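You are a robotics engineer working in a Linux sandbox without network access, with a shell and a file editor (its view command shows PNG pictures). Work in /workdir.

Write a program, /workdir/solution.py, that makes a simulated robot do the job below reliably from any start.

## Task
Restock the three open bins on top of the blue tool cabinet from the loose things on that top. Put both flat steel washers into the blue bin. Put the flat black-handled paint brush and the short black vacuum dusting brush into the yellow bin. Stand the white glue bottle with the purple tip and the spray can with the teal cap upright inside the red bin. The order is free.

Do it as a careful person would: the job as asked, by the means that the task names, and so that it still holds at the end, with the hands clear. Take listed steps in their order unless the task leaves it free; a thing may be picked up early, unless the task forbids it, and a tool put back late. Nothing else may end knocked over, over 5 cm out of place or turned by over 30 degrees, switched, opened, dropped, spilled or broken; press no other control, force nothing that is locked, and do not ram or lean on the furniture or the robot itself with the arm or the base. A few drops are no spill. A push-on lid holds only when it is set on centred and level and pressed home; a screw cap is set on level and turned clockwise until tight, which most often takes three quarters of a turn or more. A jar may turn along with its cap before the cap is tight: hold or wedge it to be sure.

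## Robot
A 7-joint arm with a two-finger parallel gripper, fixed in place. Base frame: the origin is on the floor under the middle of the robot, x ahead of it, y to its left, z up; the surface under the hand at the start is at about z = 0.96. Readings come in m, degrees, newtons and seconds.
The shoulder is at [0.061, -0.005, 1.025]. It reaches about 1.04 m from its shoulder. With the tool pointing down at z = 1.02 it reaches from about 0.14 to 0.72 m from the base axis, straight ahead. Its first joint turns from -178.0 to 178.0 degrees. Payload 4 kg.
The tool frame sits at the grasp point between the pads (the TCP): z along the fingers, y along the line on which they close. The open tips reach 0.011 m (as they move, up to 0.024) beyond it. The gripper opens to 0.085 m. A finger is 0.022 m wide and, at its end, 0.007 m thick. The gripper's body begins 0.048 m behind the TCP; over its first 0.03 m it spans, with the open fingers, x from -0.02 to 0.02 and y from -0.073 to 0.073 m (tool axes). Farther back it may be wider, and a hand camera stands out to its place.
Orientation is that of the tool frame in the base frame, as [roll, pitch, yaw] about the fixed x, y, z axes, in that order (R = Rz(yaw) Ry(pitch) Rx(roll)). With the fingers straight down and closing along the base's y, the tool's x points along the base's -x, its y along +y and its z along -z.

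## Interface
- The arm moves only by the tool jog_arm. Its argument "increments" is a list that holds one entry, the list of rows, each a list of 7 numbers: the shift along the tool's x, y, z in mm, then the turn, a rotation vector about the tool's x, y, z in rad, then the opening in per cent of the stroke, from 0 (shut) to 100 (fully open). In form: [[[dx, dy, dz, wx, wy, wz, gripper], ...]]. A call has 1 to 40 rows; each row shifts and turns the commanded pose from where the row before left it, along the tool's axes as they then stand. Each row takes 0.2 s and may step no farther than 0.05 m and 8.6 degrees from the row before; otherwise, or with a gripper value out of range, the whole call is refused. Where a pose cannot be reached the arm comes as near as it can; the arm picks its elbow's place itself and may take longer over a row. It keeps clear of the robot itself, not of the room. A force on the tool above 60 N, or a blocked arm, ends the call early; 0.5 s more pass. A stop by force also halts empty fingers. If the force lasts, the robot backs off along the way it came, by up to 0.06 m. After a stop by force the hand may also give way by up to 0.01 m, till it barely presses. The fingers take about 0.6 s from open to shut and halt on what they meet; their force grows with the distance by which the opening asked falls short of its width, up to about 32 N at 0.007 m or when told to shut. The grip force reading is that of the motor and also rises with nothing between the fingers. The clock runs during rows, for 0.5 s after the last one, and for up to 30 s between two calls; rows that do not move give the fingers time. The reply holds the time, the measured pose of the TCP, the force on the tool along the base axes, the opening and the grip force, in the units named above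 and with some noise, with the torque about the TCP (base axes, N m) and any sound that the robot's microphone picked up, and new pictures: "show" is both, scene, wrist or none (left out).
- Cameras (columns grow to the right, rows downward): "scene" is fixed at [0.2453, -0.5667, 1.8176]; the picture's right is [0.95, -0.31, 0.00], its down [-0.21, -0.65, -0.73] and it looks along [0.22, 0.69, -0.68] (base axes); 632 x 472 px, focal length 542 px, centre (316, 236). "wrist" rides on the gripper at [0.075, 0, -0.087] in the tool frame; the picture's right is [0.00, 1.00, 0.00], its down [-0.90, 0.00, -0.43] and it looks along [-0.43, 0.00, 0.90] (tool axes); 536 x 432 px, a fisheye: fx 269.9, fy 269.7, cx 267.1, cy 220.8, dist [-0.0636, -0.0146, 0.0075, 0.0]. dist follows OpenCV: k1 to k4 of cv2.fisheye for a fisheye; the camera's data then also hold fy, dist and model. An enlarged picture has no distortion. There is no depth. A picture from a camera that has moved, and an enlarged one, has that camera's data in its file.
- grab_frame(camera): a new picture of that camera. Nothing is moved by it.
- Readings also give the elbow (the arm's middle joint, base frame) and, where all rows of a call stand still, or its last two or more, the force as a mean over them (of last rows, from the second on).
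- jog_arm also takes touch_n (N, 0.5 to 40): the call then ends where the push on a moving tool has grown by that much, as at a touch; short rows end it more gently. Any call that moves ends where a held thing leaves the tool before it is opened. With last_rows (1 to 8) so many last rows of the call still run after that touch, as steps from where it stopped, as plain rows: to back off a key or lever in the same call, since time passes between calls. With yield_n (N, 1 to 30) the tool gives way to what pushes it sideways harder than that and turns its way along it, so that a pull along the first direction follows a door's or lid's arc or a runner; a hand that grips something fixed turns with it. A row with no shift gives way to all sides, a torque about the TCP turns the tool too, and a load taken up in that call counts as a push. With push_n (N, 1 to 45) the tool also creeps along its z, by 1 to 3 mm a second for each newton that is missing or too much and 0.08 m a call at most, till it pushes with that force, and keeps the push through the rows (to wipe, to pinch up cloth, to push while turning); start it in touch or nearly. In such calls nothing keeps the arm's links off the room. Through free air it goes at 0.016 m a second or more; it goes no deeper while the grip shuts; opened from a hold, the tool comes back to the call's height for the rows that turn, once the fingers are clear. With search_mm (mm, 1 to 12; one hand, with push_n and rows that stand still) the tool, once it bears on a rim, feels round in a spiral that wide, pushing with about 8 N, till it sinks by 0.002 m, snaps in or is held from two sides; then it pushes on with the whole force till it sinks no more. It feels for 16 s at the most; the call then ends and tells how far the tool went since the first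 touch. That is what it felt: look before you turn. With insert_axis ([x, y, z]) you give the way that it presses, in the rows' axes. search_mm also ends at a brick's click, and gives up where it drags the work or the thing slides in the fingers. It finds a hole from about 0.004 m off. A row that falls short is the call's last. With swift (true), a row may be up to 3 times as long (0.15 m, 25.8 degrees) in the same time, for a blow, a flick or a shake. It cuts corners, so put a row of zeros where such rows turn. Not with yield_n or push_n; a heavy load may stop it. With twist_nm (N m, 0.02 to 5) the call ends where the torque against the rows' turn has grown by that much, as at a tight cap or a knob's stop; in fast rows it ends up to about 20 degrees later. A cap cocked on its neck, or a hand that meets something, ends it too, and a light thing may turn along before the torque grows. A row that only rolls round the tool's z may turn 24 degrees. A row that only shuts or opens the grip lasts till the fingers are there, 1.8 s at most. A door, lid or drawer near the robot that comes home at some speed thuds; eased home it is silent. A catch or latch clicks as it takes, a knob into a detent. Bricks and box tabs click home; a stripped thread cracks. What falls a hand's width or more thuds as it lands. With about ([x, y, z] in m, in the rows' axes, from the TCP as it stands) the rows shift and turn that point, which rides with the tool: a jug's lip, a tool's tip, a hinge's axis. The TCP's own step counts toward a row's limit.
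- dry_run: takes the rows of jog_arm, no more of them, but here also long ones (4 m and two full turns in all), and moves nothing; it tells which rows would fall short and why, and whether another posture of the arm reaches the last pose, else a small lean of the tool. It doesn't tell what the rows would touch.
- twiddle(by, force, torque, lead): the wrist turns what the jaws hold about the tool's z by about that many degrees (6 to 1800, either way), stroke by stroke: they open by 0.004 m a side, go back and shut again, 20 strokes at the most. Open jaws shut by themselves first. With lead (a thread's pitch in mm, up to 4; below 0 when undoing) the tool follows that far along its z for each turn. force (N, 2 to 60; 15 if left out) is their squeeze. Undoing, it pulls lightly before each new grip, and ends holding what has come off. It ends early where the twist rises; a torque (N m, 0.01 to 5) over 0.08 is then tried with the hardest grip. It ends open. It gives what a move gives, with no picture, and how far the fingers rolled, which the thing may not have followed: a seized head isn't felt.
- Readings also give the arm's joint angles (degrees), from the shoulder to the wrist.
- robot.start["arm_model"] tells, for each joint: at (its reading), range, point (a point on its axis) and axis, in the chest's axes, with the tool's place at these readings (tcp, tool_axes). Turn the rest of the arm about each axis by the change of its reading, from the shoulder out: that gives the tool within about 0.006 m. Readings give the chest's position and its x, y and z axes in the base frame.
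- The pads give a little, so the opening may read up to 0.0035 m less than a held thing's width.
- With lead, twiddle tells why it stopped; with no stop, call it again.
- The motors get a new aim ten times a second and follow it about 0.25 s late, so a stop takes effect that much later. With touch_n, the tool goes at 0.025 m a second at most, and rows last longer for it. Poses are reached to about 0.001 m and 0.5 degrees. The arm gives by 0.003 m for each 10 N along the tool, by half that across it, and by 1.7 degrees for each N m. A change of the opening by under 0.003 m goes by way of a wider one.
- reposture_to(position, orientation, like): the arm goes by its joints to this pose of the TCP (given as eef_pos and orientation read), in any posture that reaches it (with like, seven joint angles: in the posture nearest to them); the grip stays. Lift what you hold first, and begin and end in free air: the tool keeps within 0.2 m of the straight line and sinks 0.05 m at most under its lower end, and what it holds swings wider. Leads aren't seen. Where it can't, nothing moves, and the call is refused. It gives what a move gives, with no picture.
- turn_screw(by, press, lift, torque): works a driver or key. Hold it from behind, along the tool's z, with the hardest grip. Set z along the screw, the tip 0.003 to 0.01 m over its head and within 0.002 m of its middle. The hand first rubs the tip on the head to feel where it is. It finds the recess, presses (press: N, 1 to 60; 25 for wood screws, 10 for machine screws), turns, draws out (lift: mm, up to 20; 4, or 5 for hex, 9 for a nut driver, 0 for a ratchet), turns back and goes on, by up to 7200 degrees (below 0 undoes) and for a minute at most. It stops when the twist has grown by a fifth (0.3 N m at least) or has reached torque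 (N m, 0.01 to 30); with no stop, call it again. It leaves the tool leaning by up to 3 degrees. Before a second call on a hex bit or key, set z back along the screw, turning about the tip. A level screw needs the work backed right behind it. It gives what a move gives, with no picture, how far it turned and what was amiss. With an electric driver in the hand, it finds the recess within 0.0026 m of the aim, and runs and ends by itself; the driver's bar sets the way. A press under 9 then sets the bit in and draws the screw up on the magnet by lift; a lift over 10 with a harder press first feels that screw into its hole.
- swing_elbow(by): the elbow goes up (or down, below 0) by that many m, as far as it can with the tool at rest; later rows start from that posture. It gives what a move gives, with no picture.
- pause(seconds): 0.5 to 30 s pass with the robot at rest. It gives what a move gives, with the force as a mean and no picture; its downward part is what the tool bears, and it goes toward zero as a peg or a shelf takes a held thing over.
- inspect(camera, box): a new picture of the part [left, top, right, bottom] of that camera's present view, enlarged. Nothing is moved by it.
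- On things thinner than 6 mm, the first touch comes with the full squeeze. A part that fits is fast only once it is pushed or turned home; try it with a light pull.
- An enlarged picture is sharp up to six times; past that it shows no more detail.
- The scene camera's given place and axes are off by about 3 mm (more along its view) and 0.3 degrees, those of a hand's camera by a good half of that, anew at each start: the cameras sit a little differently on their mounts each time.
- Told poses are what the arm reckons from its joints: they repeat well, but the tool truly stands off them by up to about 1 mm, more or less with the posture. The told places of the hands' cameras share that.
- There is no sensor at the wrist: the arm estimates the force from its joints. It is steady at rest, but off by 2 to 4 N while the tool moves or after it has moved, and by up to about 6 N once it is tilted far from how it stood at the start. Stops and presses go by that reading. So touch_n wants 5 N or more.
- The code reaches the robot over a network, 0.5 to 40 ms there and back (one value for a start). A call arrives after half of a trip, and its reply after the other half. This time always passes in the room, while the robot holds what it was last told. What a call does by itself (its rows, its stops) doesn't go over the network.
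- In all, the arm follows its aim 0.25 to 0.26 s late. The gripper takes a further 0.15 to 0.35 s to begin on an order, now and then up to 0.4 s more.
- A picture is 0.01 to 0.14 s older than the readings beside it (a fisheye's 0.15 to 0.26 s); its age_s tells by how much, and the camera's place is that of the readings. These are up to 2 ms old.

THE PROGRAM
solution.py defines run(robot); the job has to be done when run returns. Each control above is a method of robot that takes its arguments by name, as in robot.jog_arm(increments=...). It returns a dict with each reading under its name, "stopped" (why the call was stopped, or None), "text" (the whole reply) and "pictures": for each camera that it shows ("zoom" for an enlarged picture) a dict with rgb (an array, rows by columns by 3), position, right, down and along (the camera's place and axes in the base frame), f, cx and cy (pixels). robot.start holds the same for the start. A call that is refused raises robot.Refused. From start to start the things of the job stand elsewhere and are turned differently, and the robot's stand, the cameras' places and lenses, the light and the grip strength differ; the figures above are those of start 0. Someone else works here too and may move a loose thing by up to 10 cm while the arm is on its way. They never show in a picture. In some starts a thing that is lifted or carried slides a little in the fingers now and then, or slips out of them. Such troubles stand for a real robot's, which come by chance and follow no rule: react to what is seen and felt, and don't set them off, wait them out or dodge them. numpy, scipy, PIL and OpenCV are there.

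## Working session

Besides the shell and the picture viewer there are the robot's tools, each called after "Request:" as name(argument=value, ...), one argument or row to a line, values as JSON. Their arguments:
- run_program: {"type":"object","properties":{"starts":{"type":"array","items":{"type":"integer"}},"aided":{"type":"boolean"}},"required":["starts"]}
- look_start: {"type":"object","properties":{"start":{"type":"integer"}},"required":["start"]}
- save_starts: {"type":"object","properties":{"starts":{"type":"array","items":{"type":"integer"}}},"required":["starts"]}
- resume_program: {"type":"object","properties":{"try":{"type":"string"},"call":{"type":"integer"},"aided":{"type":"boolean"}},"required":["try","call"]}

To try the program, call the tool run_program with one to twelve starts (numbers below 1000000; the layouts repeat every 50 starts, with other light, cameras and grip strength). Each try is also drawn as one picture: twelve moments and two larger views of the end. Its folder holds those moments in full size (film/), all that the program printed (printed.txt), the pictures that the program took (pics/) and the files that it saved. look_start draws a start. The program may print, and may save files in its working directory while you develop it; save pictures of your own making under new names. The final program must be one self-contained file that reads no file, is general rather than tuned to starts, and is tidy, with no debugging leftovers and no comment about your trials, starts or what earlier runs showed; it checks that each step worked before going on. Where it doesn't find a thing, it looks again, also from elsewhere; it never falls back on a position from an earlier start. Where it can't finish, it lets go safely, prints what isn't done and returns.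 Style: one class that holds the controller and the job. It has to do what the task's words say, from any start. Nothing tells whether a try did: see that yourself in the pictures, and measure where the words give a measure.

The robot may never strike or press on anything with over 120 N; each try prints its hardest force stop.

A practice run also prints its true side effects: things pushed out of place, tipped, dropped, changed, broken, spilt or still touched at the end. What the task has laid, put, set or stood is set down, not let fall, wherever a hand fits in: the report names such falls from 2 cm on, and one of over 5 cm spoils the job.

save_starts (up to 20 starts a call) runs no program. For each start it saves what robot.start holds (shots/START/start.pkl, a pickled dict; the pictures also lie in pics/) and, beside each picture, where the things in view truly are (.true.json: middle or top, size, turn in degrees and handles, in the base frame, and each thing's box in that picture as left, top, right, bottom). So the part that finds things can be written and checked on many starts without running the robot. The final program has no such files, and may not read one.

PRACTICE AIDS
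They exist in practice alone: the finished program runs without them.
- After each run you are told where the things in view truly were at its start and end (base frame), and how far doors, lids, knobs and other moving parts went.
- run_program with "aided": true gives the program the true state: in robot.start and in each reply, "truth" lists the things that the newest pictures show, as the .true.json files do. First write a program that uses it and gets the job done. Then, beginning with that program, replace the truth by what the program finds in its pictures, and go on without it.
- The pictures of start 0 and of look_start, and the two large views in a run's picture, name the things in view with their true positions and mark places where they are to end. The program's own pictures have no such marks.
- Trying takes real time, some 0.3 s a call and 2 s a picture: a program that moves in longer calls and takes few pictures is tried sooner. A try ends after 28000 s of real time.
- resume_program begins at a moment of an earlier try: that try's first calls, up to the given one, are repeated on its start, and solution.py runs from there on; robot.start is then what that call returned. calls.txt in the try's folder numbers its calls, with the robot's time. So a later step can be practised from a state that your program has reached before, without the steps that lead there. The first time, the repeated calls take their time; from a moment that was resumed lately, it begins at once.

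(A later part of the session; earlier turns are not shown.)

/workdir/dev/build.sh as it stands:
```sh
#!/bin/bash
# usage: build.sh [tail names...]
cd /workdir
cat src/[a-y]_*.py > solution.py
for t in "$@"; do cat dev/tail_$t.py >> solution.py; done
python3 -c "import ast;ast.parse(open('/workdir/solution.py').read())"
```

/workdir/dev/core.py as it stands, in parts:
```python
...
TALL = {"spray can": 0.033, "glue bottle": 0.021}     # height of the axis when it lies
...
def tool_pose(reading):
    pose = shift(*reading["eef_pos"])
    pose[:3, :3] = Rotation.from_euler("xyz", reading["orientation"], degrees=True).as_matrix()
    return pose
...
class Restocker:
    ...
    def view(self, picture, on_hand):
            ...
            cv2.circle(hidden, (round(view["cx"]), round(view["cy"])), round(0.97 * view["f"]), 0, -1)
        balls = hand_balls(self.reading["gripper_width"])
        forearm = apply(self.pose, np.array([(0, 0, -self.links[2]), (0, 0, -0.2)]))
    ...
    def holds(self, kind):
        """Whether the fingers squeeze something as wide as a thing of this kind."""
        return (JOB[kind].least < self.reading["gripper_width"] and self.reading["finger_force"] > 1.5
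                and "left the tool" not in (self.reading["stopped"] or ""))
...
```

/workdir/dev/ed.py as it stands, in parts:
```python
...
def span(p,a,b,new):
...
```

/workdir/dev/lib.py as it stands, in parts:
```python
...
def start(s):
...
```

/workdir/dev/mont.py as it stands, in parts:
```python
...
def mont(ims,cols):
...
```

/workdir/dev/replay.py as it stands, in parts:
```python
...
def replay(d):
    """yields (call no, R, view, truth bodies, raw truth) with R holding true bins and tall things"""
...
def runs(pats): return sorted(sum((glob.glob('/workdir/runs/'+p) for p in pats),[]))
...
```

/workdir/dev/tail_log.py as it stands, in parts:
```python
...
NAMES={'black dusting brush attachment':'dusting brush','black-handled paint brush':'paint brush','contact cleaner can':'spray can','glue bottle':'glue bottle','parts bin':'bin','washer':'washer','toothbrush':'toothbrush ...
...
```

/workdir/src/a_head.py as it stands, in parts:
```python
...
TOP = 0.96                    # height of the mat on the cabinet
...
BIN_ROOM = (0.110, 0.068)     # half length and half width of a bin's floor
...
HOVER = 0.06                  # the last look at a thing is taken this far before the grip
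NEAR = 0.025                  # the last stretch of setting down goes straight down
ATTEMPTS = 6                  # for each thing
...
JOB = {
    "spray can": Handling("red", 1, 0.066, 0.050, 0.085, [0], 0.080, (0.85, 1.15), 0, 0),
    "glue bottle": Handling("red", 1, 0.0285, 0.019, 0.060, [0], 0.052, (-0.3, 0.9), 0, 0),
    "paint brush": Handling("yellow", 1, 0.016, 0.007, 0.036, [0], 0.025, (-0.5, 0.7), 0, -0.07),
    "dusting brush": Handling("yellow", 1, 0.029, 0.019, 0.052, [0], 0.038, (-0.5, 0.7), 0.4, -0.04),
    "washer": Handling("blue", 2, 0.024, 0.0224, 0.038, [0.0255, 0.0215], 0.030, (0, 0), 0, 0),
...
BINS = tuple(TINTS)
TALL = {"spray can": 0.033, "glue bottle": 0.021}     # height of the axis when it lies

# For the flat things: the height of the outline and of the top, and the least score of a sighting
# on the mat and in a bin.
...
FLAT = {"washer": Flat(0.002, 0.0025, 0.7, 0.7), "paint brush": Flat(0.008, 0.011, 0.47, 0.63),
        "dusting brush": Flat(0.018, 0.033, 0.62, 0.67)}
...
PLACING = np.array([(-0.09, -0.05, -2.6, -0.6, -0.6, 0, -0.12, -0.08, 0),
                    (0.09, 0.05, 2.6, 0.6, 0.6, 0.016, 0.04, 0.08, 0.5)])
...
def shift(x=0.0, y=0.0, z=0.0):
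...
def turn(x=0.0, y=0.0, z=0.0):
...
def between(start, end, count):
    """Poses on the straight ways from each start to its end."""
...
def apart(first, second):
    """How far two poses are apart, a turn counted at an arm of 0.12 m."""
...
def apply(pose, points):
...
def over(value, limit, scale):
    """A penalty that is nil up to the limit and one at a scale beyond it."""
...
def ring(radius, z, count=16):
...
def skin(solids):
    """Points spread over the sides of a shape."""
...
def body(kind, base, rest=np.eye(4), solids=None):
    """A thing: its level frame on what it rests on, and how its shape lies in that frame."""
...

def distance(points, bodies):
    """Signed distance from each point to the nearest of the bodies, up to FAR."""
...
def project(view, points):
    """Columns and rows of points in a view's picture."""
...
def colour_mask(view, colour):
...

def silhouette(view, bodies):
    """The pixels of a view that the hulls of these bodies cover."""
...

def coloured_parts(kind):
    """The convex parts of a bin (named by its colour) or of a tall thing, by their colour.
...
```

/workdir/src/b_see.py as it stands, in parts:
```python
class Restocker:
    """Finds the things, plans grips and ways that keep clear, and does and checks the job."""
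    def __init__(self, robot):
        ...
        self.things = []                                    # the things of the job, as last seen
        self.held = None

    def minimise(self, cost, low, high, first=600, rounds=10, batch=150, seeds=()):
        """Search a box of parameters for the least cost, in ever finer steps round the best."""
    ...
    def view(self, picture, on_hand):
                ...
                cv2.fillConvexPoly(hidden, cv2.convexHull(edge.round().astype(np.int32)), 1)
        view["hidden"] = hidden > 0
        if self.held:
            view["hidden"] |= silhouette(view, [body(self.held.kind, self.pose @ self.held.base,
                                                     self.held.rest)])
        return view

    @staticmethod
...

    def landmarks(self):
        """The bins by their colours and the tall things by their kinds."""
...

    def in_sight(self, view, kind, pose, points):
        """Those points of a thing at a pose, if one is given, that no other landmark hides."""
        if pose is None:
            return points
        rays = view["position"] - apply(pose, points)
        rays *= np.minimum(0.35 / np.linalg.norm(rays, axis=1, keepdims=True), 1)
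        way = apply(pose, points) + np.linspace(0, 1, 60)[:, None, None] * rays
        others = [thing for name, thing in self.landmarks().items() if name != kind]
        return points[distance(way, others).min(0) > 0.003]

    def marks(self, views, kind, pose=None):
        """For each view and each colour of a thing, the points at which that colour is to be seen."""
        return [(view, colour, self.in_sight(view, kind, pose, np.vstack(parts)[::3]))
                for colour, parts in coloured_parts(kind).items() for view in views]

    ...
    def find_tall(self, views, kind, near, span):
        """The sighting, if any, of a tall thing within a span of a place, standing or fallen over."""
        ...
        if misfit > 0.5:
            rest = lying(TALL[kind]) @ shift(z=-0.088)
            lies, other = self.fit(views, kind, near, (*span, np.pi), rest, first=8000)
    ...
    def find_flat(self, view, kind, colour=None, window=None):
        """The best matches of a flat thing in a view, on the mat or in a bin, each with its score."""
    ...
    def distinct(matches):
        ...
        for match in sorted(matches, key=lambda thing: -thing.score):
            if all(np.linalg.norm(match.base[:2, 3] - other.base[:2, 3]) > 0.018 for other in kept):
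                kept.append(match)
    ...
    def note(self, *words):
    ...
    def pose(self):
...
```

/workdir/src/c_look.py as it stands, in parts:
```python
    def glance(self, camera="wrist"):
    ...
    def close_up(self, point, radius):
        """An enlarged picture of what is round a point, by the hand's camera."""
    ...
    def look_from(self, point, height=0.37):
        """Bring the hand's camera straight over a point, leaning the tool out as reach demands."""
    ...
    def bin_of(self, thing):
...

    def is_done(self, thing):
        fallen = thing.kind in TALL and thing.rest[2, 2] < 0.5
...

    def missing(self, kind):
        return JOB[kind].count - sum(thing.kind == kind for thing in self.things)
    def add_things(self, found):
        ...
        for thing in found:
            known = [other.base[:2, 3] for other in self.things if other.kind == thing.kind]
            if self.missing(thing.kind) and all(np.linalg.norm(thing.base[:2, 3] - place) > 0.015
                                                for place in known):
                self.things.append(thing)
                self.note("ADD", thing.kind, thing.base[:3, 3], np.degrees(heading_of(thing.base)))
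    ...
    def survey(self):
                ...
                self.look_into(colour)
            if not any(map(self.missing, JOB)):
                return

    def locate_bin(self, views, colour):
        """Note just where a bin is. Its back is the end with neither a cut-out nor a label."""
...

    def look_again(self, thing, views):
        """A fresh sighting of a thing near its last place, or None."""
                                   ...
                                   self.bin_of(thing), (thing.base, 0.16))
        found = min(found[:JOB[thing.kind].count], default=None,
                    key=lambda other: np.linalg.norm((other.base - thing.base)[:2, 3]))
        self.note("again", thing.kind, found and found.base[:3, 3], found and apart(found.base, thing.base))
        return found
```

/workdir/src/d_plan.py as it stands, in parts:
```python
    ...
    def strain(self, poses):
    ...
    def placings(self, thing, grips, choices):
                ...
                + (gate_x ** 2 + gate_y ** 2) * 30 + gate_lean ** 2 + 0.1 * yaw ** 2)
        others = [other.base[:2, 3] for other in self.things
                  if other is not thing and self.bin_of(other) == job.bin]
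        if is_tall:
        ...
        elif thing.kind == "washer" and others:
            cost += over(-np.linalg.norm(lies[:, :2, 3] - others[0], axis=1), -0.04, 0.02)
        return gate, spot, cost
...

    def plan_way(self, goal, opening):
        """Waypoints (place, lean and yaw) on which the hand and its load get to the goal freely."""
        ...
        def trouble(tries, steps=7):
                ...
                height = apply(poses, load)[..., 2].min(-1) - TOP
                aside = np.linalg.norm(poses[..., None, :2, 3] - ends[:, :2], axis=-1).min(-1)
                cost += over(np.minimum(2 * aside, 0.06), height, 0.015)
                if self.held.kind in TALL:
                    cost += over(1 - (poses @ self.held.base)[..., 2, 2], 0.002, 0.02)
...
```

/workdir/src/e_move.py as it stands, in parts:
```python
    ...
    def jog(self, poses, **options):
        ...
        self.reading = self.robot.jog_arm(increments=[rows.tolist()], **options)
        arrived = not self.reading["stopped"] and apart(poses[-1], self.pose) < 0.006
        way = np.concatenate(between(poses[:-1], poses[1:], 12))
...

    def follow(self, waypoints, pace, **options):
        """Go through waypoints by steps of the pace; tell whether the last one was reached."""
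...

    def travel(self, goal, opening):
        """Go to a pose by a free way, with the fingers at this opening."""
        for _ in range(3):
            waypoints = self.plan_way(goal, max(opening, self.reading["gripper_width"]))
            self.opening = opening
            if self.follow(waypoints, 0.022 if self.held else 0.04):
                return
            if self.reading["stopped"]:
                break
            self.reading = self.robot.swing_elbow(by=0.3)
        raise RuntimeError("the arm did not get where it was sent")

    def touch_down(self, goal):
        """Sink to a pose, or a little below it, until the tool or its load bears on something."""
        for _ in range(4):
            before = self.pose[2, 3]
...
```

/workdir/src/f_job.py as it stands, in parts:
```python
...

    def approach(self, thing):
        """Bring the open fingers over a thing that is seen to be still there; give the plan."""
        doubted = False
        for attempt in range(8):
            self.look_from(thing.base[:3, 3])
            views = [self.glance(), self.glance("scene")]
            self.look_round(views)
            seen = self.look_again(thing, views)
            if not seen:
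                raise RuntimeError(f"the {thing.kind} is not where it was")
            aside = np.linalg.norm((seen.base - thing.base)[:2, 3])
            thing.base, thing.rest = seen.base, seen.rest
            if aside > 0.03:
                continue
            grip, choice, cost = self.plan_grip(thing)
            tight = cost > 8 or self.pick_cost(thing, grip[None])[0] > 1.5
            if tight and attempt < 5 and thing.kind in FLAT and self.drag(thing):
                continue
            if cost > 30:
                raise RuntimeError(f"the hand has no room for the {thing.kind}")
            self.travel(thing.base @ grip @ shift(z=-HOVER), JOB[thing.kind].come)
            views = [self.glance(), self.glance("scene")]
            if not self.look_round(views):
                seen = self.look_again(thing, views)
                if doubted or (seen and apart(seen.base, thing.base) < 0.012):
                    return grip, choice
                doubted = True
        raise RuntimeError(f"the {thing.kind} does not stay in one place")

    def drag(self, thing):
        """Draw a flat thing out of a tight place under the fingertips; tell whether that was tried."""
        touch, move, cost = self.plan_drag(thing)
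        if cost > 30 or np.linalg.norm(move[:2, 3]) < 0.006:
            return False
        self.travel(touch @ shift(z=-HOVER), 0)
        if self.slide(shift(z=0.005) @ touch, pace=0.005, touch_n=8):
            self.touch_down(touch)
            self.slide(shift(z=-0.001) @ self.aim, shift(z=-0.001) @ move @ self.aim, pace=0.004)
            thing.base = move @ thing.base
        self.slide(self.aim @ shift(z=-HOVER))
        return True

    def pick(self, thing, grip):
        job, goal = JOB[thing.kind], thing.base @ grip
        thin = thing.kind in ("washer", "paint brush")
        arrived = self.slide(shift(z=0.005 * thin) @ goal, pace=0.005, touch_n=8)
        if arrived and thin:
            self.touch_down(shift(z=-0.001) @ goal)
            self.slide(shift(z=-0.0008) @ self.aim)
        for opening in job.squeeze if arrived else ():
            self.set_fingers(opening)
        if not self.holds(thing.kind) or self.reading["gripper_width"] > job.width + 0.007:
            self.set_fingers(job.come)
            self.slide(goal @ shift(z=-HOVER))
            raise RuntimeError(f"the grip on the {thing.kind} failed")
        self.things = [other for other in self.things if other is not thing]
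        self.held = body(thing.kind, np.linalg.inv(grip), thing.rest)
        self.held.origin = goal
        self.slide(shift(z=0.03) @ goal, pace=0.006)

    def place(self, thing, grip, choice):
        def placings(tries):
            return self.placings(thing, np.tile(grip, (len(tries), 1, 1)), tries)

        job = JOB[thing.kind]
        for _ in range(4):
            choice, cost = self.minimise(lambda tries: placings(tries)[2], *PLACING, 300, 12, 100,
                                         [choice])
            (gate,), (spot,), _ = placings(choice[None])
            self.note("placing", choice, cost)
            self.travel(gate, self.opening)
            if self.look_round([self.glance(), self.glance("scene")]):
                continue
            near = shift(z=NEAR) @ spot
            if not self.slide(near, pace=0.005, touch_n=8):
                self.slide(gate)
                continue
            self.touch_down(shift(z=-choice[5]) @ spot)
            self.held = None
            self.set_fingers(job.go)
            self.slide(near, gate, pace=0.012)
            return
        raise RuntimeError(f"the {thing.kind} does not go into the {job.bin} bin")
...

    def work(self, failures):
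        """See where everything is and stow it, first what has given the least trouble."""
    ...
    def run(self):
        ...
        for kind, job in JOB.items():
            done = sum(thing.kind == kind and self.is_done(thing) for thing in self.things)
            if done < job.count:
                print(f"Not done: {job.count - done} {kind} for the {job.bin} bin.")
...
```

```bash
cd /workdir; sed -n '/^#15[3-9] /,/^#164 /p' runs/022_start106/notes.txt | cut -c1-250 | head -24; echo; sed -n '/^#7[0-9] /,/^#125 /p' runs/019_start71/notes.txt | grep -v "grab_frame\|inspect\|round\|way" | cut -c1-220 | head -60; python3 dev/ev.py '019_start71'
```

```text
#153 grab_frame {'camera': 'scene'}
    [37] round spray can 0.123 0.077 0.449 0.009
    [38] round glue bottle 0.043 0.064 0.203 0.005
#154 inspect {'camera': 'wrist', 'box': [169, 121, 362, 314]}
    [38] flat washer None [0.99, 0.16]
    [38] again washer [0.46, 0.051, 0.96] 0.001
    [39] plan washer [0.765, 0.0, 0.0, 0.0, -0.04, -0.01, -0.645, 0.087, -0.119, 0.0, 0.015, 0.003, 0.185] 0.2
    [39] way [0.0, 0.0, 0.0, 0.0, 0.0, 0.0, 0.0, 0.0] 0.0
#155 jog_arm 10  t 249.9 [0.4614, 0.0509, 1.0466] [-179.4, 0.4, 44.2] F [1.3, 0.8, 0.3] w 0.0376 0.1 q [23, 14, 21, 90, -6, 77, 43]  
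#156 grab_frame {'camera': 'wrist'}
#157 grab_frame {'camera': 'scene'}
    [39] round spray can 0.144 0.055 0.272 0.012
    [40] round glue bottle 0.095 0.042 0.265 0.01
#158 inspect {'camera': 'wrist', 'box': [94, 38, 437, 381]}
    [40] flat washer None [0.99]
    [40] again washer [0.461, 0.052, 0.96] 0.002
#159 jog_arm 13 {'touch_n': 8} t 253.3 [0.4605, 0.051, 0.9918] [-179.4, 0.4, 44.2] F [-1.5, -0.6, -0.8] w 0.0376 0.1 q [22, 17, 20, 98, -6, 67, 44]  
#160 jog_arm 10 {'touch_n': 6} t 255.8 [0.4608, 0.0511, 0.9827] [-179.6, 0.3, 44.2] F [-0.3, 1.4, 4.4] w 0.0376 0.1 q [22, 17, 20, 99, -7, 65, 44]  
#161 jog_arm 3  t 256.9 [0.4611, 0.0507, 0.9826] [-179.7, 0.3, 44.2] F [-0.3, 0.7, 5.1] w 0.0376 0.7 q [22, 17, 20, 99, -6, 65, 44]  
#162 jog_arm 3  t 258.4 [0.4618, 0.0503, 0.9836] [-180.0, 0.1, 44.1] F [1.2, -0.3, 7.8] w 0.026 0.1 q [22, 17, 20, 99, -6, 65, 44]  
#163 jog_arm 3  t 260.4 [0.4626, 0.0495, 0.9839] [-179.9, 0.1, 43.9] F [2.1, -1.3, 6.4] w 0.0236 12.1 q [22, 17, 20, 99, -6, 65, 44]  
#164 jog_arm 8  t 262.5 [0.4594, 0.0516, 1.0099] [-179.5, 0.3, 44.0] F [2.4, 0.1, -1.6] w 0.0236 11.7 q [22, 16, 20, 96, -6, 70, 43]  

    [31] tall glue bottle 0.134
    [31] again glue bottle [0.437, 0.051, 0.96] 0.0
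#72 jog_arm 14 {'touch_n': 8} t 100.1 [0.4329, 0.0513, 1.1111] [180.0, -24.4, -8.0] F [0.2, -1.0, 1.1] w 0.06 0.0 q [-32, -9, -39, 105, 1, 58, -16]  
#73 jog_arm 3  t 101.6 [0.4329, 0.0513, 1.1112] [180.0, -24.4, -8.0] F [1.2, -0.8, 1.0] w 0.0297 21.8 q [-32, -9, -39, 105, 1, 58, -16]  
#74 jog_arm 7  t 103.5 [0.4328, 0.0522, 1.1408] [180.0, -24.3, -8.0] F [1.0, -0.5, -2.9] w 0.0297 21.7 q [-34, -10, -40, 100, 0, 64, -15]  
    [32] placing [-0.049, 0.01, -0.173, 0.271, 0.223, 0.001, -0.022, 0.007, 0.019] 0.019
#75 jog_arm 24  t 110.9 [0.6395, -0.2121, 1.2601] [-179.9, -24.5, -9.9] F [-0.4, -0.2, -2.9] w 0.0297 21.2 q [-27, 32, -14, 28, 5, 96, 8]  
    [33] MOVED red
    [33] BIN red [0.705, -0.191] -0.51
    [33] MOVED spray can
    [34] placing [-0.049, 0.012, -0.13, 0.266, 0.248, 0.0, 0.0, -0.0, 0.034] 0.002
#78 jog_arm 4  t 113.2 [0.6497, -0.1777, 1.2601] [-179.9, -24.5, -7.3] F [0.0, -0.8, -2.4] w 0.0297 21.4 q [-24, 32, -15, 29, 5, 96, 7]  
#81 jog_arm 26 {'touch_n': 8} t 119.3 [0.6483, -0.1781, 1.1417] [-179.9, -24.5, -7.3] F [0.7, -0.2, -1.3] w 0.0297 22.0 q [-29, 26, -18, 62, 5, 69, 7]  
#82 jog_arm 23 {'touch_n': 6} t 124.3 [0.6485, -0.1775, 1.1153] [-179.9, -24.4, -7.4] F [0.4, 0.3, -0.1] w 0.0297 21.7 q [-30, 26, -18, 67, 5, 64, 7] stopped in row 23: the force on the tool changed by as much as was ask
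#83 jog_arm 3  t 126.0 [0.6485, -0.1775, 1.1154] [-180.0, -24.4, -7.4] F [0.3, -0.1, 1.4] w 0.0519 0.0 q [-30, 26, -18, 67, 5, 64, 7]  
#84 jog_arm 15  t 129.6 [0.6486, -0.1772, 1.2592] [-180.0, -24.4, -7.3] F [0.2, -0.3, 0.1] w 0.0519 0.2 q [-24, 32, -16, 29, 6, 96, 7]  
#85 jog_arm 4  t 131.0 [0.6139, -0.1804, 1.2186] [179.8, -25.3, -18.0] F [1.4, -1.0, -0.1] w 0.0852 0.1 q [-26, 21, -13, 55, 7, 80, -4]  
    [34] refit 0.279
    [34] BIN red [0.703, -0.191] -0.627
    [34] tall glue bottle 0.057
    [34] ADD glue bottle [0.652, -0.178, 0.96] -0.627
#89 jog_arm 13  t 134.6 [0.6156, 0.2378, 1.2177] [-180.0, -25.2, 23.1] F [0.2, -1.9, -0.4] w 0.0852 0.1 q [10, 26, -27, 49, 15, 82, -8]  
    [35] refit 0.382
    [35] BIN yellow [0.705, 0.248] -0.011
    [35] contents yellow 108.0 27.0 20.0 188.0
#93 jog_arm 6  t 136.7 [0.6507, 0.121, 1.2187] [-180.0, -25.2, 11.7] F [-0.4, -1.0, -0.2] w 0.0852 0.0 q [0, 25, -23, 49, 13, 82, -6]  
    [35] MOVED red
    [35] BIN red [0.73, -0.232] 4.165
    [35] MOVED glue bottle
    [35] flat paint brush None [0.82, 0.59]
    [35] again paint brush [0.683, 0.127, 0.96] 0.002
    [38] plan paint brush [1.429, 0.112, 0.0, -0.02, -0.026, 0.005, 0.363, -0.006, 0.019, 0.002, -0.003, -0.046, 0.15] 147.4
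    [43] drag paint brush [-0.005, 1.575, -0.198, 0.05, -0.174, 0.01, -1.43, -0.049] 3.242
#97 jog_arm 16  t 148.8 [0.6753, 0.134, 1.0542] [176.8, 11.4, 90.3] F [0.4, 1.2, 1.4] w 0.0 17.8 q [12, 51, -28, 29, 34, 104, 68]  
#98 jog_arm 14 {'touch_n': 8} t 152.1 [0.6782, 0.1219, 1.0008] [176.8, 11.3, 90.3] F [1.3, -0.1, 1.6] w 0.0 17.4 q [8, 51, -28, 42, 33, 93, 65]  
#99 jog_arm 9 {'touch_n': 6} t 154.1 [0.6778, 0.1219, 0.9958] [176.8, 11.3, 90.3] F [0.4, 1.1, 1.4] w 0.0 17.8 q [8, 51, -28, 42, 33, 92, 65] stopped in row 7: the force on the tool changed by as much as was asked; the c
#100 jog_arm 40  t 162.7 [0.5263, 0.1286, 0.9958] [176.7, 11.3, 90.2] F [3.4, 1.1, 6.8] w 0.0 17.6 q [3, 30, -32, 81, 28, 77, 51]  
#101 jog_arm 7  t 164.6 [0.5068, 0.1294, 0.9958] [176.8, 11.3, 90.2] F [1.2, 1.7, 5.5] w 0.0 17.7 q [3, 28, -32, 85, 27, 76, 50]  
#102 jog_arm 6  t 166.3 [0.5029, 0.1414, 1.0517] [177.0, 11.5, 90.3] F [0.4, 0.0, 0.6] w 0.0 17.8 q [5, 26, -33, 77, 25, 85, 52]  
#103 jog_arm 16  t 170.1 [0.6532, 0.1195, 1.2177] [179.9, -25.5, 11.7] F [-0.2, 0.0, -1.8] w 0.0849 0.0 q [2, 25, -18, 50, 10, 81, -5]  
    [44] flat paint brush None [0.57, 0.41]
    [44] again paint brush [0.635, 0.136, 0.96] 0.245
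    [47] plan paint brush [4.041, 0.23, 0.0, -0.026, 0.025, -0.001, -0.365, 0.035, 0.076, 0.001, -0.009, 0.001, 0.168] 150.76
    [51] drag paint brush [0.034, -1.377, 0.165, -0.367, -0.136, -0.022, 3.433, 0.0] 2.529
#107 jog_arm 19  t 182.2 [0.5781, 0.133, 1.0507] [-158.8, -9.6, -78.9] F [0.5, -0.8, -0.3] w 0.0 16.1 q [20, 18, -2, 89, 16, 55, -106]  
#108 jog_arm 14 {'touch_n': 8} t 185.5 [0.6002, 0.127, 1.0004] [-158.9, -9.6, -78.9] F [-0.8, 0.8, 0.6] w 0.0 15.9 q [19, 23, -1, 92, 17, 47, -107]  
#109 jog_arm 9 {'touch_n': 6} t 187.9 [0.6006, 0.1273, 0.9904] [-158.9, -9.6, -78.9] F [0.7, -0.6, -0.5] w 0.0 16.1 q [19, 23, -1, 92, 18, 46, -107]  
#110 jog_arm 38  t 193.2 [0.5665, 0.1362, 1.0153] [-147.5, -6.9, -79.3] F [3.1, -0.3, 1.3] w 0.0 16.3 q [23, 13, 2, 108, 23, 30, -116] stopped in row 25: the arm was blocked (hand on something outside); the commanded pos
#111 jog_arm 6  t 195.0 [0.543, 0.1349, 1.0759] [-146.2, -6.6, -79.6] F [19.0, -0.4, 9.7] w 0.0 15.8 q [23, 6, 0, 105, 20, 39, -113]  
#112 jog_arm 19  t 199.4 [0.6007, 0.1316, 1.2064] [179.8, -22.7, 13.8] F [1.0, -1.1, -0.1] w 0.0849 0.0 q [8, 18, -10, 59, 4, 80, -2]  
#113 swing_elbow  {'by': 0.3} t 200.2 [0.6006, 0.1317, 1.2067] [179.8, -22.7, 13.7] F [1.0, -1.5, -0.7] w 0.0849 0.0 q [8, 18, -10, 59, 4, 80, -2]  
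#114 jog_arm 3  t 201.4 [0.6053, 0.1288, 1.2198] [179.8, -25.4, 13.4] F [1.0, -1.9, -0.8] w 0.0849 0.2 q [7, 17, -9, 60, 4, 78, -2]  
    [51] MOVED spray can
    [51] flat paint brush None [0.59, 0.57, 0.43]
    [51] again paint brush [0.496, 0.129, 0.96] 0.278
    [54] plan paint brush [-0.119, 0.249, 0.0, -0.024, -0.026, 0.025, 0.078, 0.005, 0.29, 0.002, -0.006, -0.014, 0.146] 2.01
#118 jog_arm 9  t 207.2 [0.4586, 0.1329, 1.0441] [-179.9, -14.6, -6.3] F [0.2, -0.4, 0.8] w 0.036 0.1 q [15, 8, -9, 101, 10, 59, -35]  
    [55] flat paint brush None [0.64, 0.56]
    [55] again paint brush [0.493, 0.129, 0.96] 0.002
#122 jog_arm 14 {'touch_n': 8} t 211.2 [0.4733, 0.1312, 0.9907] [-179.9, -14.5, -6.3] F [0.4, -0.4, 0.2] w 0.036 0.0 q [15, 12, -9, 106, 12, 50, -36]  
== 019_start71 grip 22: #110 paint moved [-27, 4, 16] tilt 0>8 d74 w0; #111 paint moved [-11, -1, 30] tilt 8>28 d111 w0; #112 paint moved [23, -8, -46] tilt 28>0 d233 w85; #153 paint slid [8, 1, -24] tilt 0>0 d48 w28; #157 dust moved [-4, -18, -7] tilt 82>91 d162 w38
```

```bash
cd /workdir/dev; cat > mksag.py <<'E'
from replay import *
from mont import mont
out=[]
for d in runs(sys.argv[1:]):
    pair=[]
    for i,R,v,T,raw in replay(d):
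        r=R.reading
        if r['finger_force']<10 or v['zoom']: continue
        for t in raw:
            k=NAMES.get(t['name'])
            if k in TALL and np.linalg.norm(np.array(t['centre'])[:2]-r['eef_pos'][:2])<0.03 and r['gripper_width']>0.02:
                if v['on_hand']: pair=[v]
                elif pair: out.append((d.split('/')[-1],i-1,k,pair+[v],dict(r,pictures=None),t,{c:b.base for c,b in R.bins.items()})); pair=[]
pickle.dump(out,open('sag.pkl','wb'))
for o in out: print(o[0][9:],o[1],o[2][0],round(1000*(o[4]['eef_pos'][2]-o[5]['centre'][2])),o[5]['tilt'],o[4]['orientation'][1],end=' | ')
sel=[o for o in out if o[0][9:] in('109','110')][:6]
cv2.imwrite('v.png',mont([o[3][0]['rgb'][...,::-1] for o in sel],3))
E
python3 mksag.py '022_*' '020_start10[34]'
```

```text
103 34 s 68 0 -29.2 | 103 56 g 64 0 -22.7 | 104 34 s 69 0 -28.9 | 104 56 g 63 0 -24.5 | 106 42 s 40 0 -48.8 | 106 62 g 62 1 -25.6 | 108 153 g 63 0 -30.4 | 109 42 s 72 1 -48.8 | 109 47 s 72 1 -48.8 | 109 52 s 72 1 -48.8 | 109 57 s 72 1 -48.9 | 109 103 s 42 0 -48.7 | 109 125 g 63 0 -18.0 | 110 42 s 40 0 -48.7 | 110 64 g 64 1 -19.1 | 111 42 s 41 0 -48.6 | 111 64 g 65 0 -16.5 | 112 42 s 41 1 -48.5 | 112 64 g 63 0 -22.5 | 113 42 s 41 0 -48.7 | 113 64 g 63 1 -20.7 | 114 42 s 41 0 -48.7 | 114 62 g 61 1 -18.1 | 
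```

View /workdir/dev/v.png

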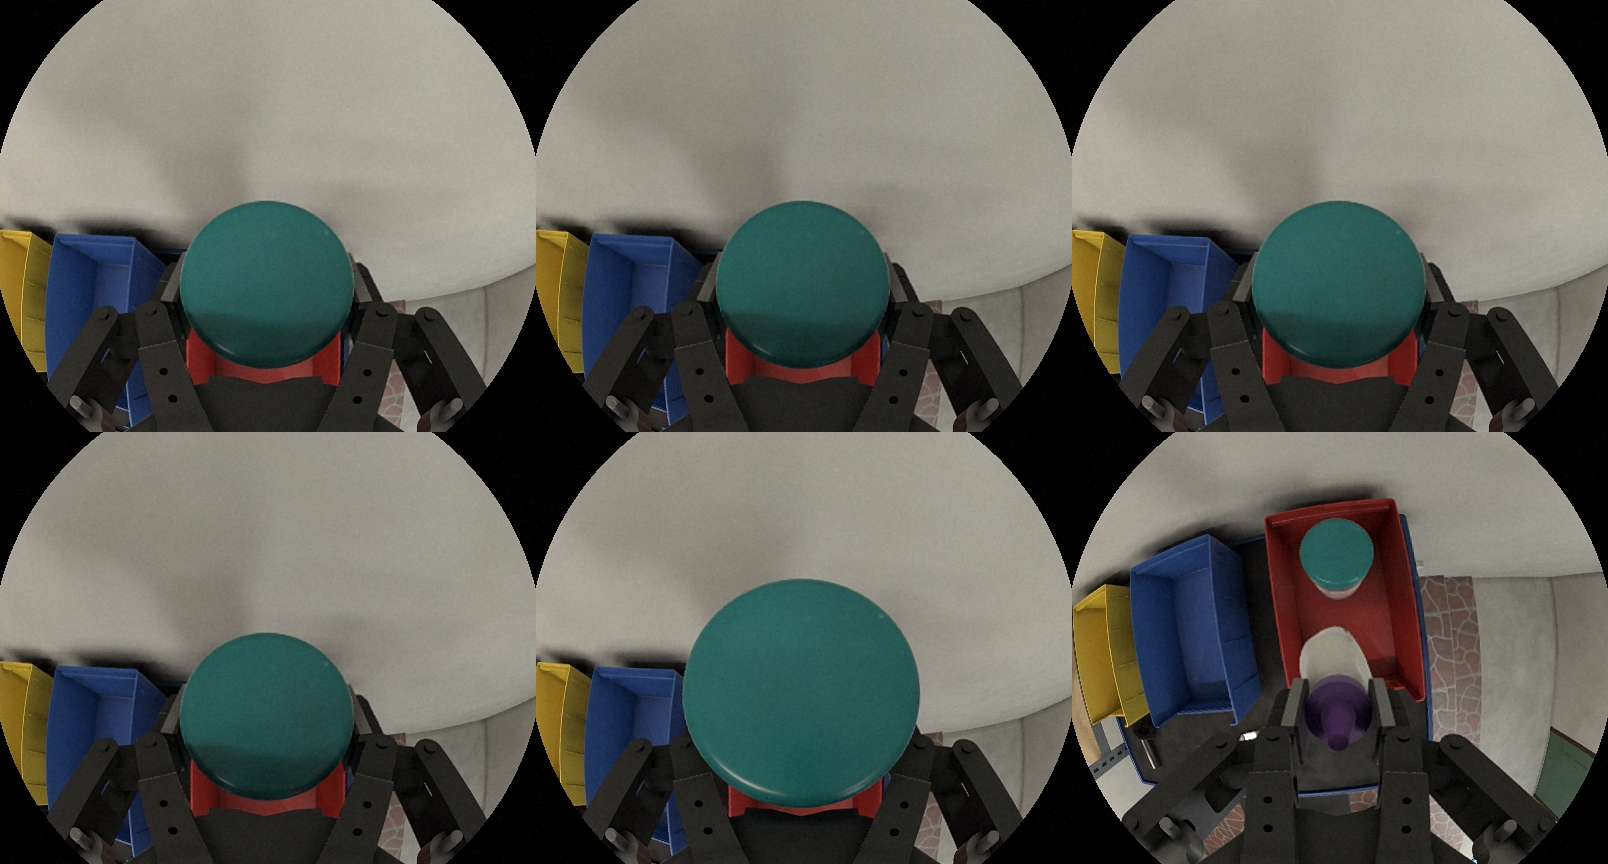

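```bash
cd /workdir; cp -r src /tmp/src_bak1; python3 - <<'E'
import sys; sys.path.insert(0,'dev'); from ed import *
# ---- head
sub('src/a_head.py','''NEAR = 0.025 ''','''LIFT = 0.03                   # the hold is checked at this height
NEAR = 0.025 ''')
sub('src/a_head.py','''def distance(points, bodies):''','''def is_fallen(thing):
    return thing.kind in TALL and thing.rest[2, 2] < 0.5


def aside(first, second):
    """The level distance between two frames."""
    return np.linalg.norm((first - second)[..., :2, 3], axis=-1)


def distance(points, bodies):''')
# ---- see
sub('src/b_see.py','''        self.held = None

''','''        self.stowed = []                                    # those seen in place after setting down
        self.held = None
        self.guard = {}                                     # options that make travel wary

''')
sub('src/b_see.py','''        view["hidden"] = hidden > 0
        if self.held:
            view["hidden"] |= silhouette(view, [body(self.held.kind, self.pose @ self.held.base,
                                                     self.held.rest)])
        return view
''','''        return dict(view, hidden=hidden > 0)
''')
span('src/a_head.py','def silhouette(view, bodies):','def coloured_parts','')
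span('src/b_see.py','    def landmarks(self):','    def marks(self','''    def in_sight(self, view, kind, pose, points):
        """Those points of a thing at a pose, if one is given, that no bin or tall thing hides."""
        if pose is None:
            return points
        rays = view["position"] - apply(pose, points)
        rays *= np.minimum(0.35 / np.linalg.norm(rays, axis=1, keepdims=True), 1)
        way = apply(pose, points) + np.linspace(0, 1, 60)[:, None, None] * rays
        others = self.bins | {thing.kind: thing for thing in self.things if thing.kind in TALL}
        if self.held:
            others["held"] = body(self.held.kind, self.pose @ self.held.base, self.held.rest)
        others.pop(kind, None)
        return points[distance(way, others.values()).min(0) > 0.003]

''')
sub('src/b_see.py','''            if all(np.linalg.norm(match.base[:2, 3] - other.base[:2, 3]) > 0.018 for other in kept):''',
'''            if all(aside(match.base, other.base) > 0.018 for other in kept):''')
# ---- look
span('src/c_look.py','    def is_done(self','    def missing','''    def is_in_place(self, thing):
        return self.bin_of(thing) == JOB[thing.kind].bin and not is_fallen(thing)

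    def is_done(self, thing):
        """Whether a thing is in its place and was set down there, and did not just fall in."""
        return self.is_in_place(thing) and any(
            other.kind == thing.kind and aside(other.base, thing.base) < 0.02 for other in self.stowed)

''')
sub('src/c_look.py','''            known = [other.base[:2, 3] for other in self.things if other.kind == thing.kind]
            if self.missing(thing.kind) and all(np.linalg.norm(thing.base[:2, 3] - place) > 0.015
                                                for place in known):
''','''            known = [other.base for other in self.things if other.kind == thing.kind]
            if self.missing(thing.kind) and all(aside(thing.base, base) > 0.015 for base in known):
''')
sub('src/c_look.py','''            if not any(map(self.missing, JOB)):
                return
''','''            if not any(map(self.missing, JOB)):
                break
        self.guard = {"touch_n": 15} if any(map(self.missing, TALL)) else {}
''')
sub('src/c_look.py','''        found = min(found[:JOB[thing.kind].count], default=None,
                    key=lambda other: np.linalg.norm((other.base - thing.base)[:2, 3]))
''','''        found = min(found[:JOB[thing.kind].count], default=None,
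                    key=lambda other: aside(other.base, thing.base))
''')
span('src/c_look.py','    def look_again(self',None,'''    def look_again(self, thing, from_afar=False):
        """A fresh sighting of a thing near its last place, or None."""
        views = [self.glance(), self.glance("scene")]
        self.look_round(views)
        if thing.kind in TALL:
            found = self.find_tall(views, thing.kind, thing.base, (0.13, 0.13))
        else:
            view = self.close_up(thing.base[:3, 3], 0.14) if from_afar else views[0]
            found = self.find_flat(view, thing.kind, self.bin_of(thing), (thing.base, 0.16))
        found = min(found[:JOB[thing.kind].count], default=None,
                    key=lambda other: aside(other.base, thing.base))
        self.note("again", thing.kind, found and found.base[:3, 3], found and apart(found.base, thing.base))
        return found

    def is_unchanged(self, thing):
        """Whether a thing and the tall ones round it are seen to be still where they were."""
        before = np.array([other.base for other in self.things])
        seen = self.look_again(thing)
        return (seen and apart(seen.base, thing.base) < 0.012
                and np.allclose(before, [other.base for other in self.things]))
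''')
# ---- plan
sub('src/d_plan.py','''    def plan_way(self''','''    def plan_raise(self, thing):
        """The tool poses that tip a fallen thing up about the edge of its foot, and its grip."""
        def grips(pitch):
            return self.grips(thing.kind, np.pi * (pitch < 0), pitch, 0, 0)

        def arcs(tries):
            swing, x, y = np.linspace(0, tries[:, 1:].T, 7, axis=-1)
            return (thing.base @ shift(x - MIDDLE, y) @ turn(z=swing)
                    @ turn(y=-np.linspace(0, np.pi / 2, 7)) @ shift(MIDDLE) @ thing.rest)

        def cost(tries):
            pitch, swing, x, y = tries.T
            frames = arcs(tries)
            way = frames @ grips(pitch)[:, None]
            way = np.concatenate([way, way[:, [0, -1]] @ shift(z=-HOVER / 2),
                                  way[:, [0, -1]] @ shift(z=-HOVER)], 1)
            room = distance(apply(frames, skin(thing.solids)), high + low).min(-1)
            return (self.crowding(self.room(way, job.come, high).min(1), 0.012) + self.strain(way).max(1)
                    + over(np.minimum(room[:, 0], 0.01), room.min(1), 0.004) + over(0.05, room[:, -1], 0.03)
                    + over(0.9, abs(pitch), 0.1) + swing ** 2 + (x ** 2 + y ** 2) * 100)

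        job = JOB[thing.kind]
        high, low = self.obstacles(without=thing)
        best, cost = self.minimise(cost, (-1.4, -3, -0.12, -0.12), (1.4, 3, 0.12, 0.12))
        self.note("raise", thing.kind, best, cost)
        if cost > 30:
            raise RuntimeError(f"the hand has no room to stand the {thing.kind} up")
        return arcs(best[None])[0], grips(best[0])

    def plan_way(self''')
sub('src/d_plan.py','''"""The tool poses that tip a fallen thing up about the edge of its foot, and its grip."""''','''"""The frames through which a fallen thing is tipped up on the edge of its foot, and a grip."""''')
sub('src/d_plan.py','''                aside = np.linalg.norm(poses[..., None, :2, 3] - ends[:, :2], axis=-1).min(-1)
                cost += over(np.minimum(2 * aside, 0.06), height, 0.015)
''','''                away = np.linalg.norm(poses[..., None, :2, 3] - ends[:, :2], axis=-1).min(-1)
                cost += over(np.minimum(2 * away, 0.06), height, 0.015)
                for colour in set(BINS) - {JOB[self.held.kind].bin}:
                    local = apply(np.linalg.inv(self.bins[colour].base), poses[..., :3, 3])
                    cost += 0.5 * (np.abs(local[..., :2]) - 0.015 < BIN_ROOM).all(-1)
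''')
sub('src/d_plan.py','''        others = [other.base[:2, 3] for other in self.things
''','''        others = [other.base for other in self.things
''')
sub('src/d_plan.py','''over(-np.linalg.norm(lies[:, :2, 3] - others[0], axis=1), -0.04, 0.02)''','''over(0.04, aside(lies, others[0]), 0.02)''')
sub('src/a_head.py','''TALL = {"spray can": 0.033, "glue bottle": 0.021}     # height of the axis when it lies
''','''TALL = {"spray can": 0.033, "glue bottle": 0.021}     # height of the axis when it lies
MIDDLE = 0.088                                        # half the height of either
''')
sub('src/b_see.py','shift(z=-0.088)','shift(z=-MIDDLE)')
# ---- move
span('src/e_move.py','        arrived = not self.reading["stopped"]','    def follow','''        arrived = not self.reading["stopped"] and apart(poses[-1], self.pose) < 0.008
        way = np.concatenate(between(poses[:-1], poses[1:], 12))
        self.aim = poses[-1] if arrived else way[apart(way, self.pose).argmin()]
        if not arrived and apart(self.aim, self.pose) > 0.003:
            self.aim = self.pose
        if self.held and not self.holds(self.held.kind):
            kind, self.held = self.held.kind, None
            raise RuntimeError(f"the {kind} slipped out of the fingers")
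        if self.held and "heard: pop" in self.reading["text"]:
            raise RuntimeError("a cap came off")
        return arrived

''')
span('src/e_move.py','    def travel(self','    def touch_down','''    def travel(self, goal, opening):
        """Go to a pose by a free way, with the fingers at this opening."""
        for _ in range(3):
            self.aim = self.pose
            waypoints = self.plan_way(goal, max(opening, self.reading["gripper_width"]))
            self.opening = opening
            if self.follow(waypoints, 0.028 if self.held else 0.04, **self.guard):
                return
            if self.reading["stopped"] or np.linalg.norm(self.reading["force"]) > 12:
                self.slide(shift(z=0.02) @ self.pose)
                break
            self.reading = self.robot.swing_elbow(by=0.3)
        raise RuntimeError("the arm did not get where it was sent")

''')
# ---- job
span('src/f_job.py','    def approach(self','    def drag(self','''    def approach(self, thing):
        """Bring the open fingers round a thing that is seen to be still there; give the plan."""
        doubted = False
        for attempt in range(8):
            self.look_from(thing.base[:3, 3])
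            seen = self.look_again(thing, from_afar=True)
            if not seen:
                raise RuntimeError(f"the {thing.kind} is not where it was")
            trusted = doubted and apart(seen.base, thing.base) < 0.008
            off_centre = aside(seen.base, thing.base) > 0.03
            thing.base, thing.rest, doubted = seen.base, seen.rest, False
            if off_centre:
                continue
            if is_fallen(thing):
                self.stand_up(thing)
                continue
            grip, choice, cost = self.plan_grip(thing)
            tight = cost > 8 or self.pick_cost(thing, grip[None])[0] > 1.5
            if tight and attempt < 5 and thing.kind in FLAT and self.drag(thing):
                continue
            if cost > 30:
                raise RuntimeError(f"the hand has no room for the {thing.kind}")
            goal = thing.base @ grip
            self.travel(goal @ shift(z=-HOVER), JOB[thing.kind].come)
            if ((trusted or self.is_unchanged(thing))
                    and self.slide(shift(z=0.005) @ goal, pace=0.005, touch_n=8)
                    and (trusted or self.is_unchanged(thing))):
                return grip, choice
            self.note("DOUBT", thing.kind)
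            self.slide(goal @ shift(z=-HOVER))
            doubted = True
        raise RuntimeError(f"the fingers do not get round the {thing.kind}")

    def stand_up(self, thing):
        frames, grip = self.plan_raise(thing)
        poses, opening = frames @ grip, JOB[thing.kind].come
        self.travel(poses[0] @ shift(z=-HOVER), opening)
        if self.slide(poses[0], pace=0.005, touch_n=8):
            self.set_fingers(0)
            if self.holds(thing.kind) and self.slide(*shift(z=0.004) @ poses[1:], pace=0.01):
                self.touch_down(poses[-1])
                thing.base, thing.rest = frames[-1], np.eye(4)
            self.set_fingers(opening)
        self.slide(self.aim @ shift(z=-HOVER))

''')
span('src/f_job.py','    def pick(self','    def work(self','''    def pick(self, thing, grip):
        job, goal = JOB[thing.kind], thing.base @ grip
        if thing.kind in ("washer", "paint brush"):
            self.touch_down(shift(z=-0.001) @ goal)
            self.slide(shift(z=-0.0008) @ self.aim)
        else:
            self.slide(goal, pace=0.005, touch_n=8)
        for opening in job.squeeze:
            self.set_fingers(opening)
        if not self.holds(thing.kind) or self.reading["gripper_width"] > job.width + 0.007:
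            self.set_fingers(job.come)
            self.slide(goal @ shift(z=-HOVER))
            raise RuntimeError(f"the grip on the {thing.kind} failed")
        self.things = [other for other in self.things if other is not thing]
        self.held = body(thing.kind, np.linalg.inv(grip), thing.rest)
        self.held.origin = goal
        self.slide(shift(z=LIFT) @ goal, pace=0.006)
        if self.sag() > 0.01:
            raise RuntimeError(f"the {thing.kind} slid in the fingers")

    def sag(self):
        """How far the can, if it is held, has slid down in the fingers: its cap then looks smaller."""
        if self.held.kind != "spray can":
            return 0
        view, sags = self.glance(), np.arange(0, 0.06, 0.001)
        cap = apply(self.pose @ self.held.base @ shift(z=-sags), ring(0.033, 0.171))
        seen = (colour_mask(view, "teal").sum(0) > 5).sum()
        self.note("sag", seen, sags[np.abs(np.ptp(project(view, cap)[0], axis=1) - seen).argmin()])
        return sags[np.abs(np.ptp(project(view, cap)[0], axis=1) - seen).argmin()]

    def place(self, thing, grip, choice):
        def placings(tries):
            return self.placings(thing, np.tile(grip, (len(tries), 1, 1)), tries)

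        job = JOB[thing.kind]
        for _ in range(4):
            choice, cost = self.minimise(lambda tries: placings(tries)[2], *PLACING, 300, 12, 100,
                                         [choice])
            (gate,), (spot,), _ = placings(choice[None])
            self.note("placing", choice, cost)
            self.travel(gate, self.opening)
            if thing.kind in TALL and self.look_round([self.glance(), self.glance("scene")]):
                continue
            near = shift(z=NEAR) @ spot
            if self.slide(near, pace=0.005, touch_n=8):
                self.touch_down(shift(z=-choice[5]) @ spot)
            elif self.pose[2, 3] - self.sag() > spot[2, 3] + 0.01:
                self.slide(gate)
                continue
            self.held = None
            self.set_fingers(job.go)
            self.slide(max(near, self.aim, key=lambda pose: pose[2, 3]), gate, pace=0.012)
            return
        raise RuntimeError(f"the {thing.kind} does not go into the {job.bin} bin")

    def stow(self, thing):
        colour = JOB[thing.kind].bin
        grip, choice = self.approach(thing)
        self.pick(thing, grip)
        self.place(thing, grip, choice)
        known = len(self.things)
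        self.look_into(colour)
        arrived = [other for other in self.things[known:] if other.kind == thing.kind]
        if not arrived:
            raise RuntimeError(f"the {thing.kind} is not to be seen in the {colour} bin")
        self.stowed.append(arrived[0])

    def put_back(self):
        """Set what is in the hand down where it was taken, or failing that on what is below it.

        The can is set down firmly: that presses its cap home again if it has come off.
        """
        kind = self.held.kind
        with suppress(RuntimeError):
            self.travel(shift(z=LIFT) @ self.held.origin, self.opening)
        if self.held:
            self.held = None
            self.slide(shift(z=TOP - self.aim[2, 3]) @ self.aim, pace=0.002,
                       touch_n=25 if kind == "spray can" else 7)
            self.set_fingers(JOB[kind].come)
            self.slide(self.aim @ shift(z=-HOVER))

''')
sub('src/f_job.py','''thing.kind == kind and self.is_done(thing) for thing in self.things)
            if done''','''thing.kind == kind and self.is_in_place(thing) for thing in self.things)
            if done''')
E
dev/build.sh log; cd dev; cat > tsag.py <<'E'
from replay import *
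d0,_=start(0)
for name,i,k,views,r,t,B in pickle.load(open('sag.pkl','rb')):
    if k!='spray can' or r['orientation'][1]>-40: continue
    R=Restocker(types.SimpleNamespace(start=d0)); R.reading=r; R.glance=lambda:views[0]
    R.held=body(k,np.linalg.inv(R.grips(k,0.3,0.85,0,0)))
    print(name,i,round(1000*(r['eef_pos'][2]-t['centre'][2]))-40,R.sag())
E
python3 tsag.py
```

```text
022_start106 42 0 0.001
022_start109 42 32 0.032
022_start109 47 32 0.032
022_start109 52 32 0.032
022_start109 57 32 0.032
022_start109 103 2 0.002
022_start110 42 0 0.0
022_start111 42 1 0.0
022_start112 42 1 0.002
022_start113 42 1 0.0
022_start114 42 1 0.0
```

```bash
cd /workdir; python3 - <<'E'
import sys; sys.path.insert(0,'dev'); from ed import *
sub('src/f_job.py','''            if cost > 30:
                raise RuntimeError(f"the hand has no room for the {thing.kind}")
''','''            if cost > 30:
                if self.is_in_place(thing):
                    self.stowed.append(thing)
                raise RuntimeError(f"the hand has no room for the {thing.kind}")
''')
E
dev/build.sh log
```

```text
(no output)
```

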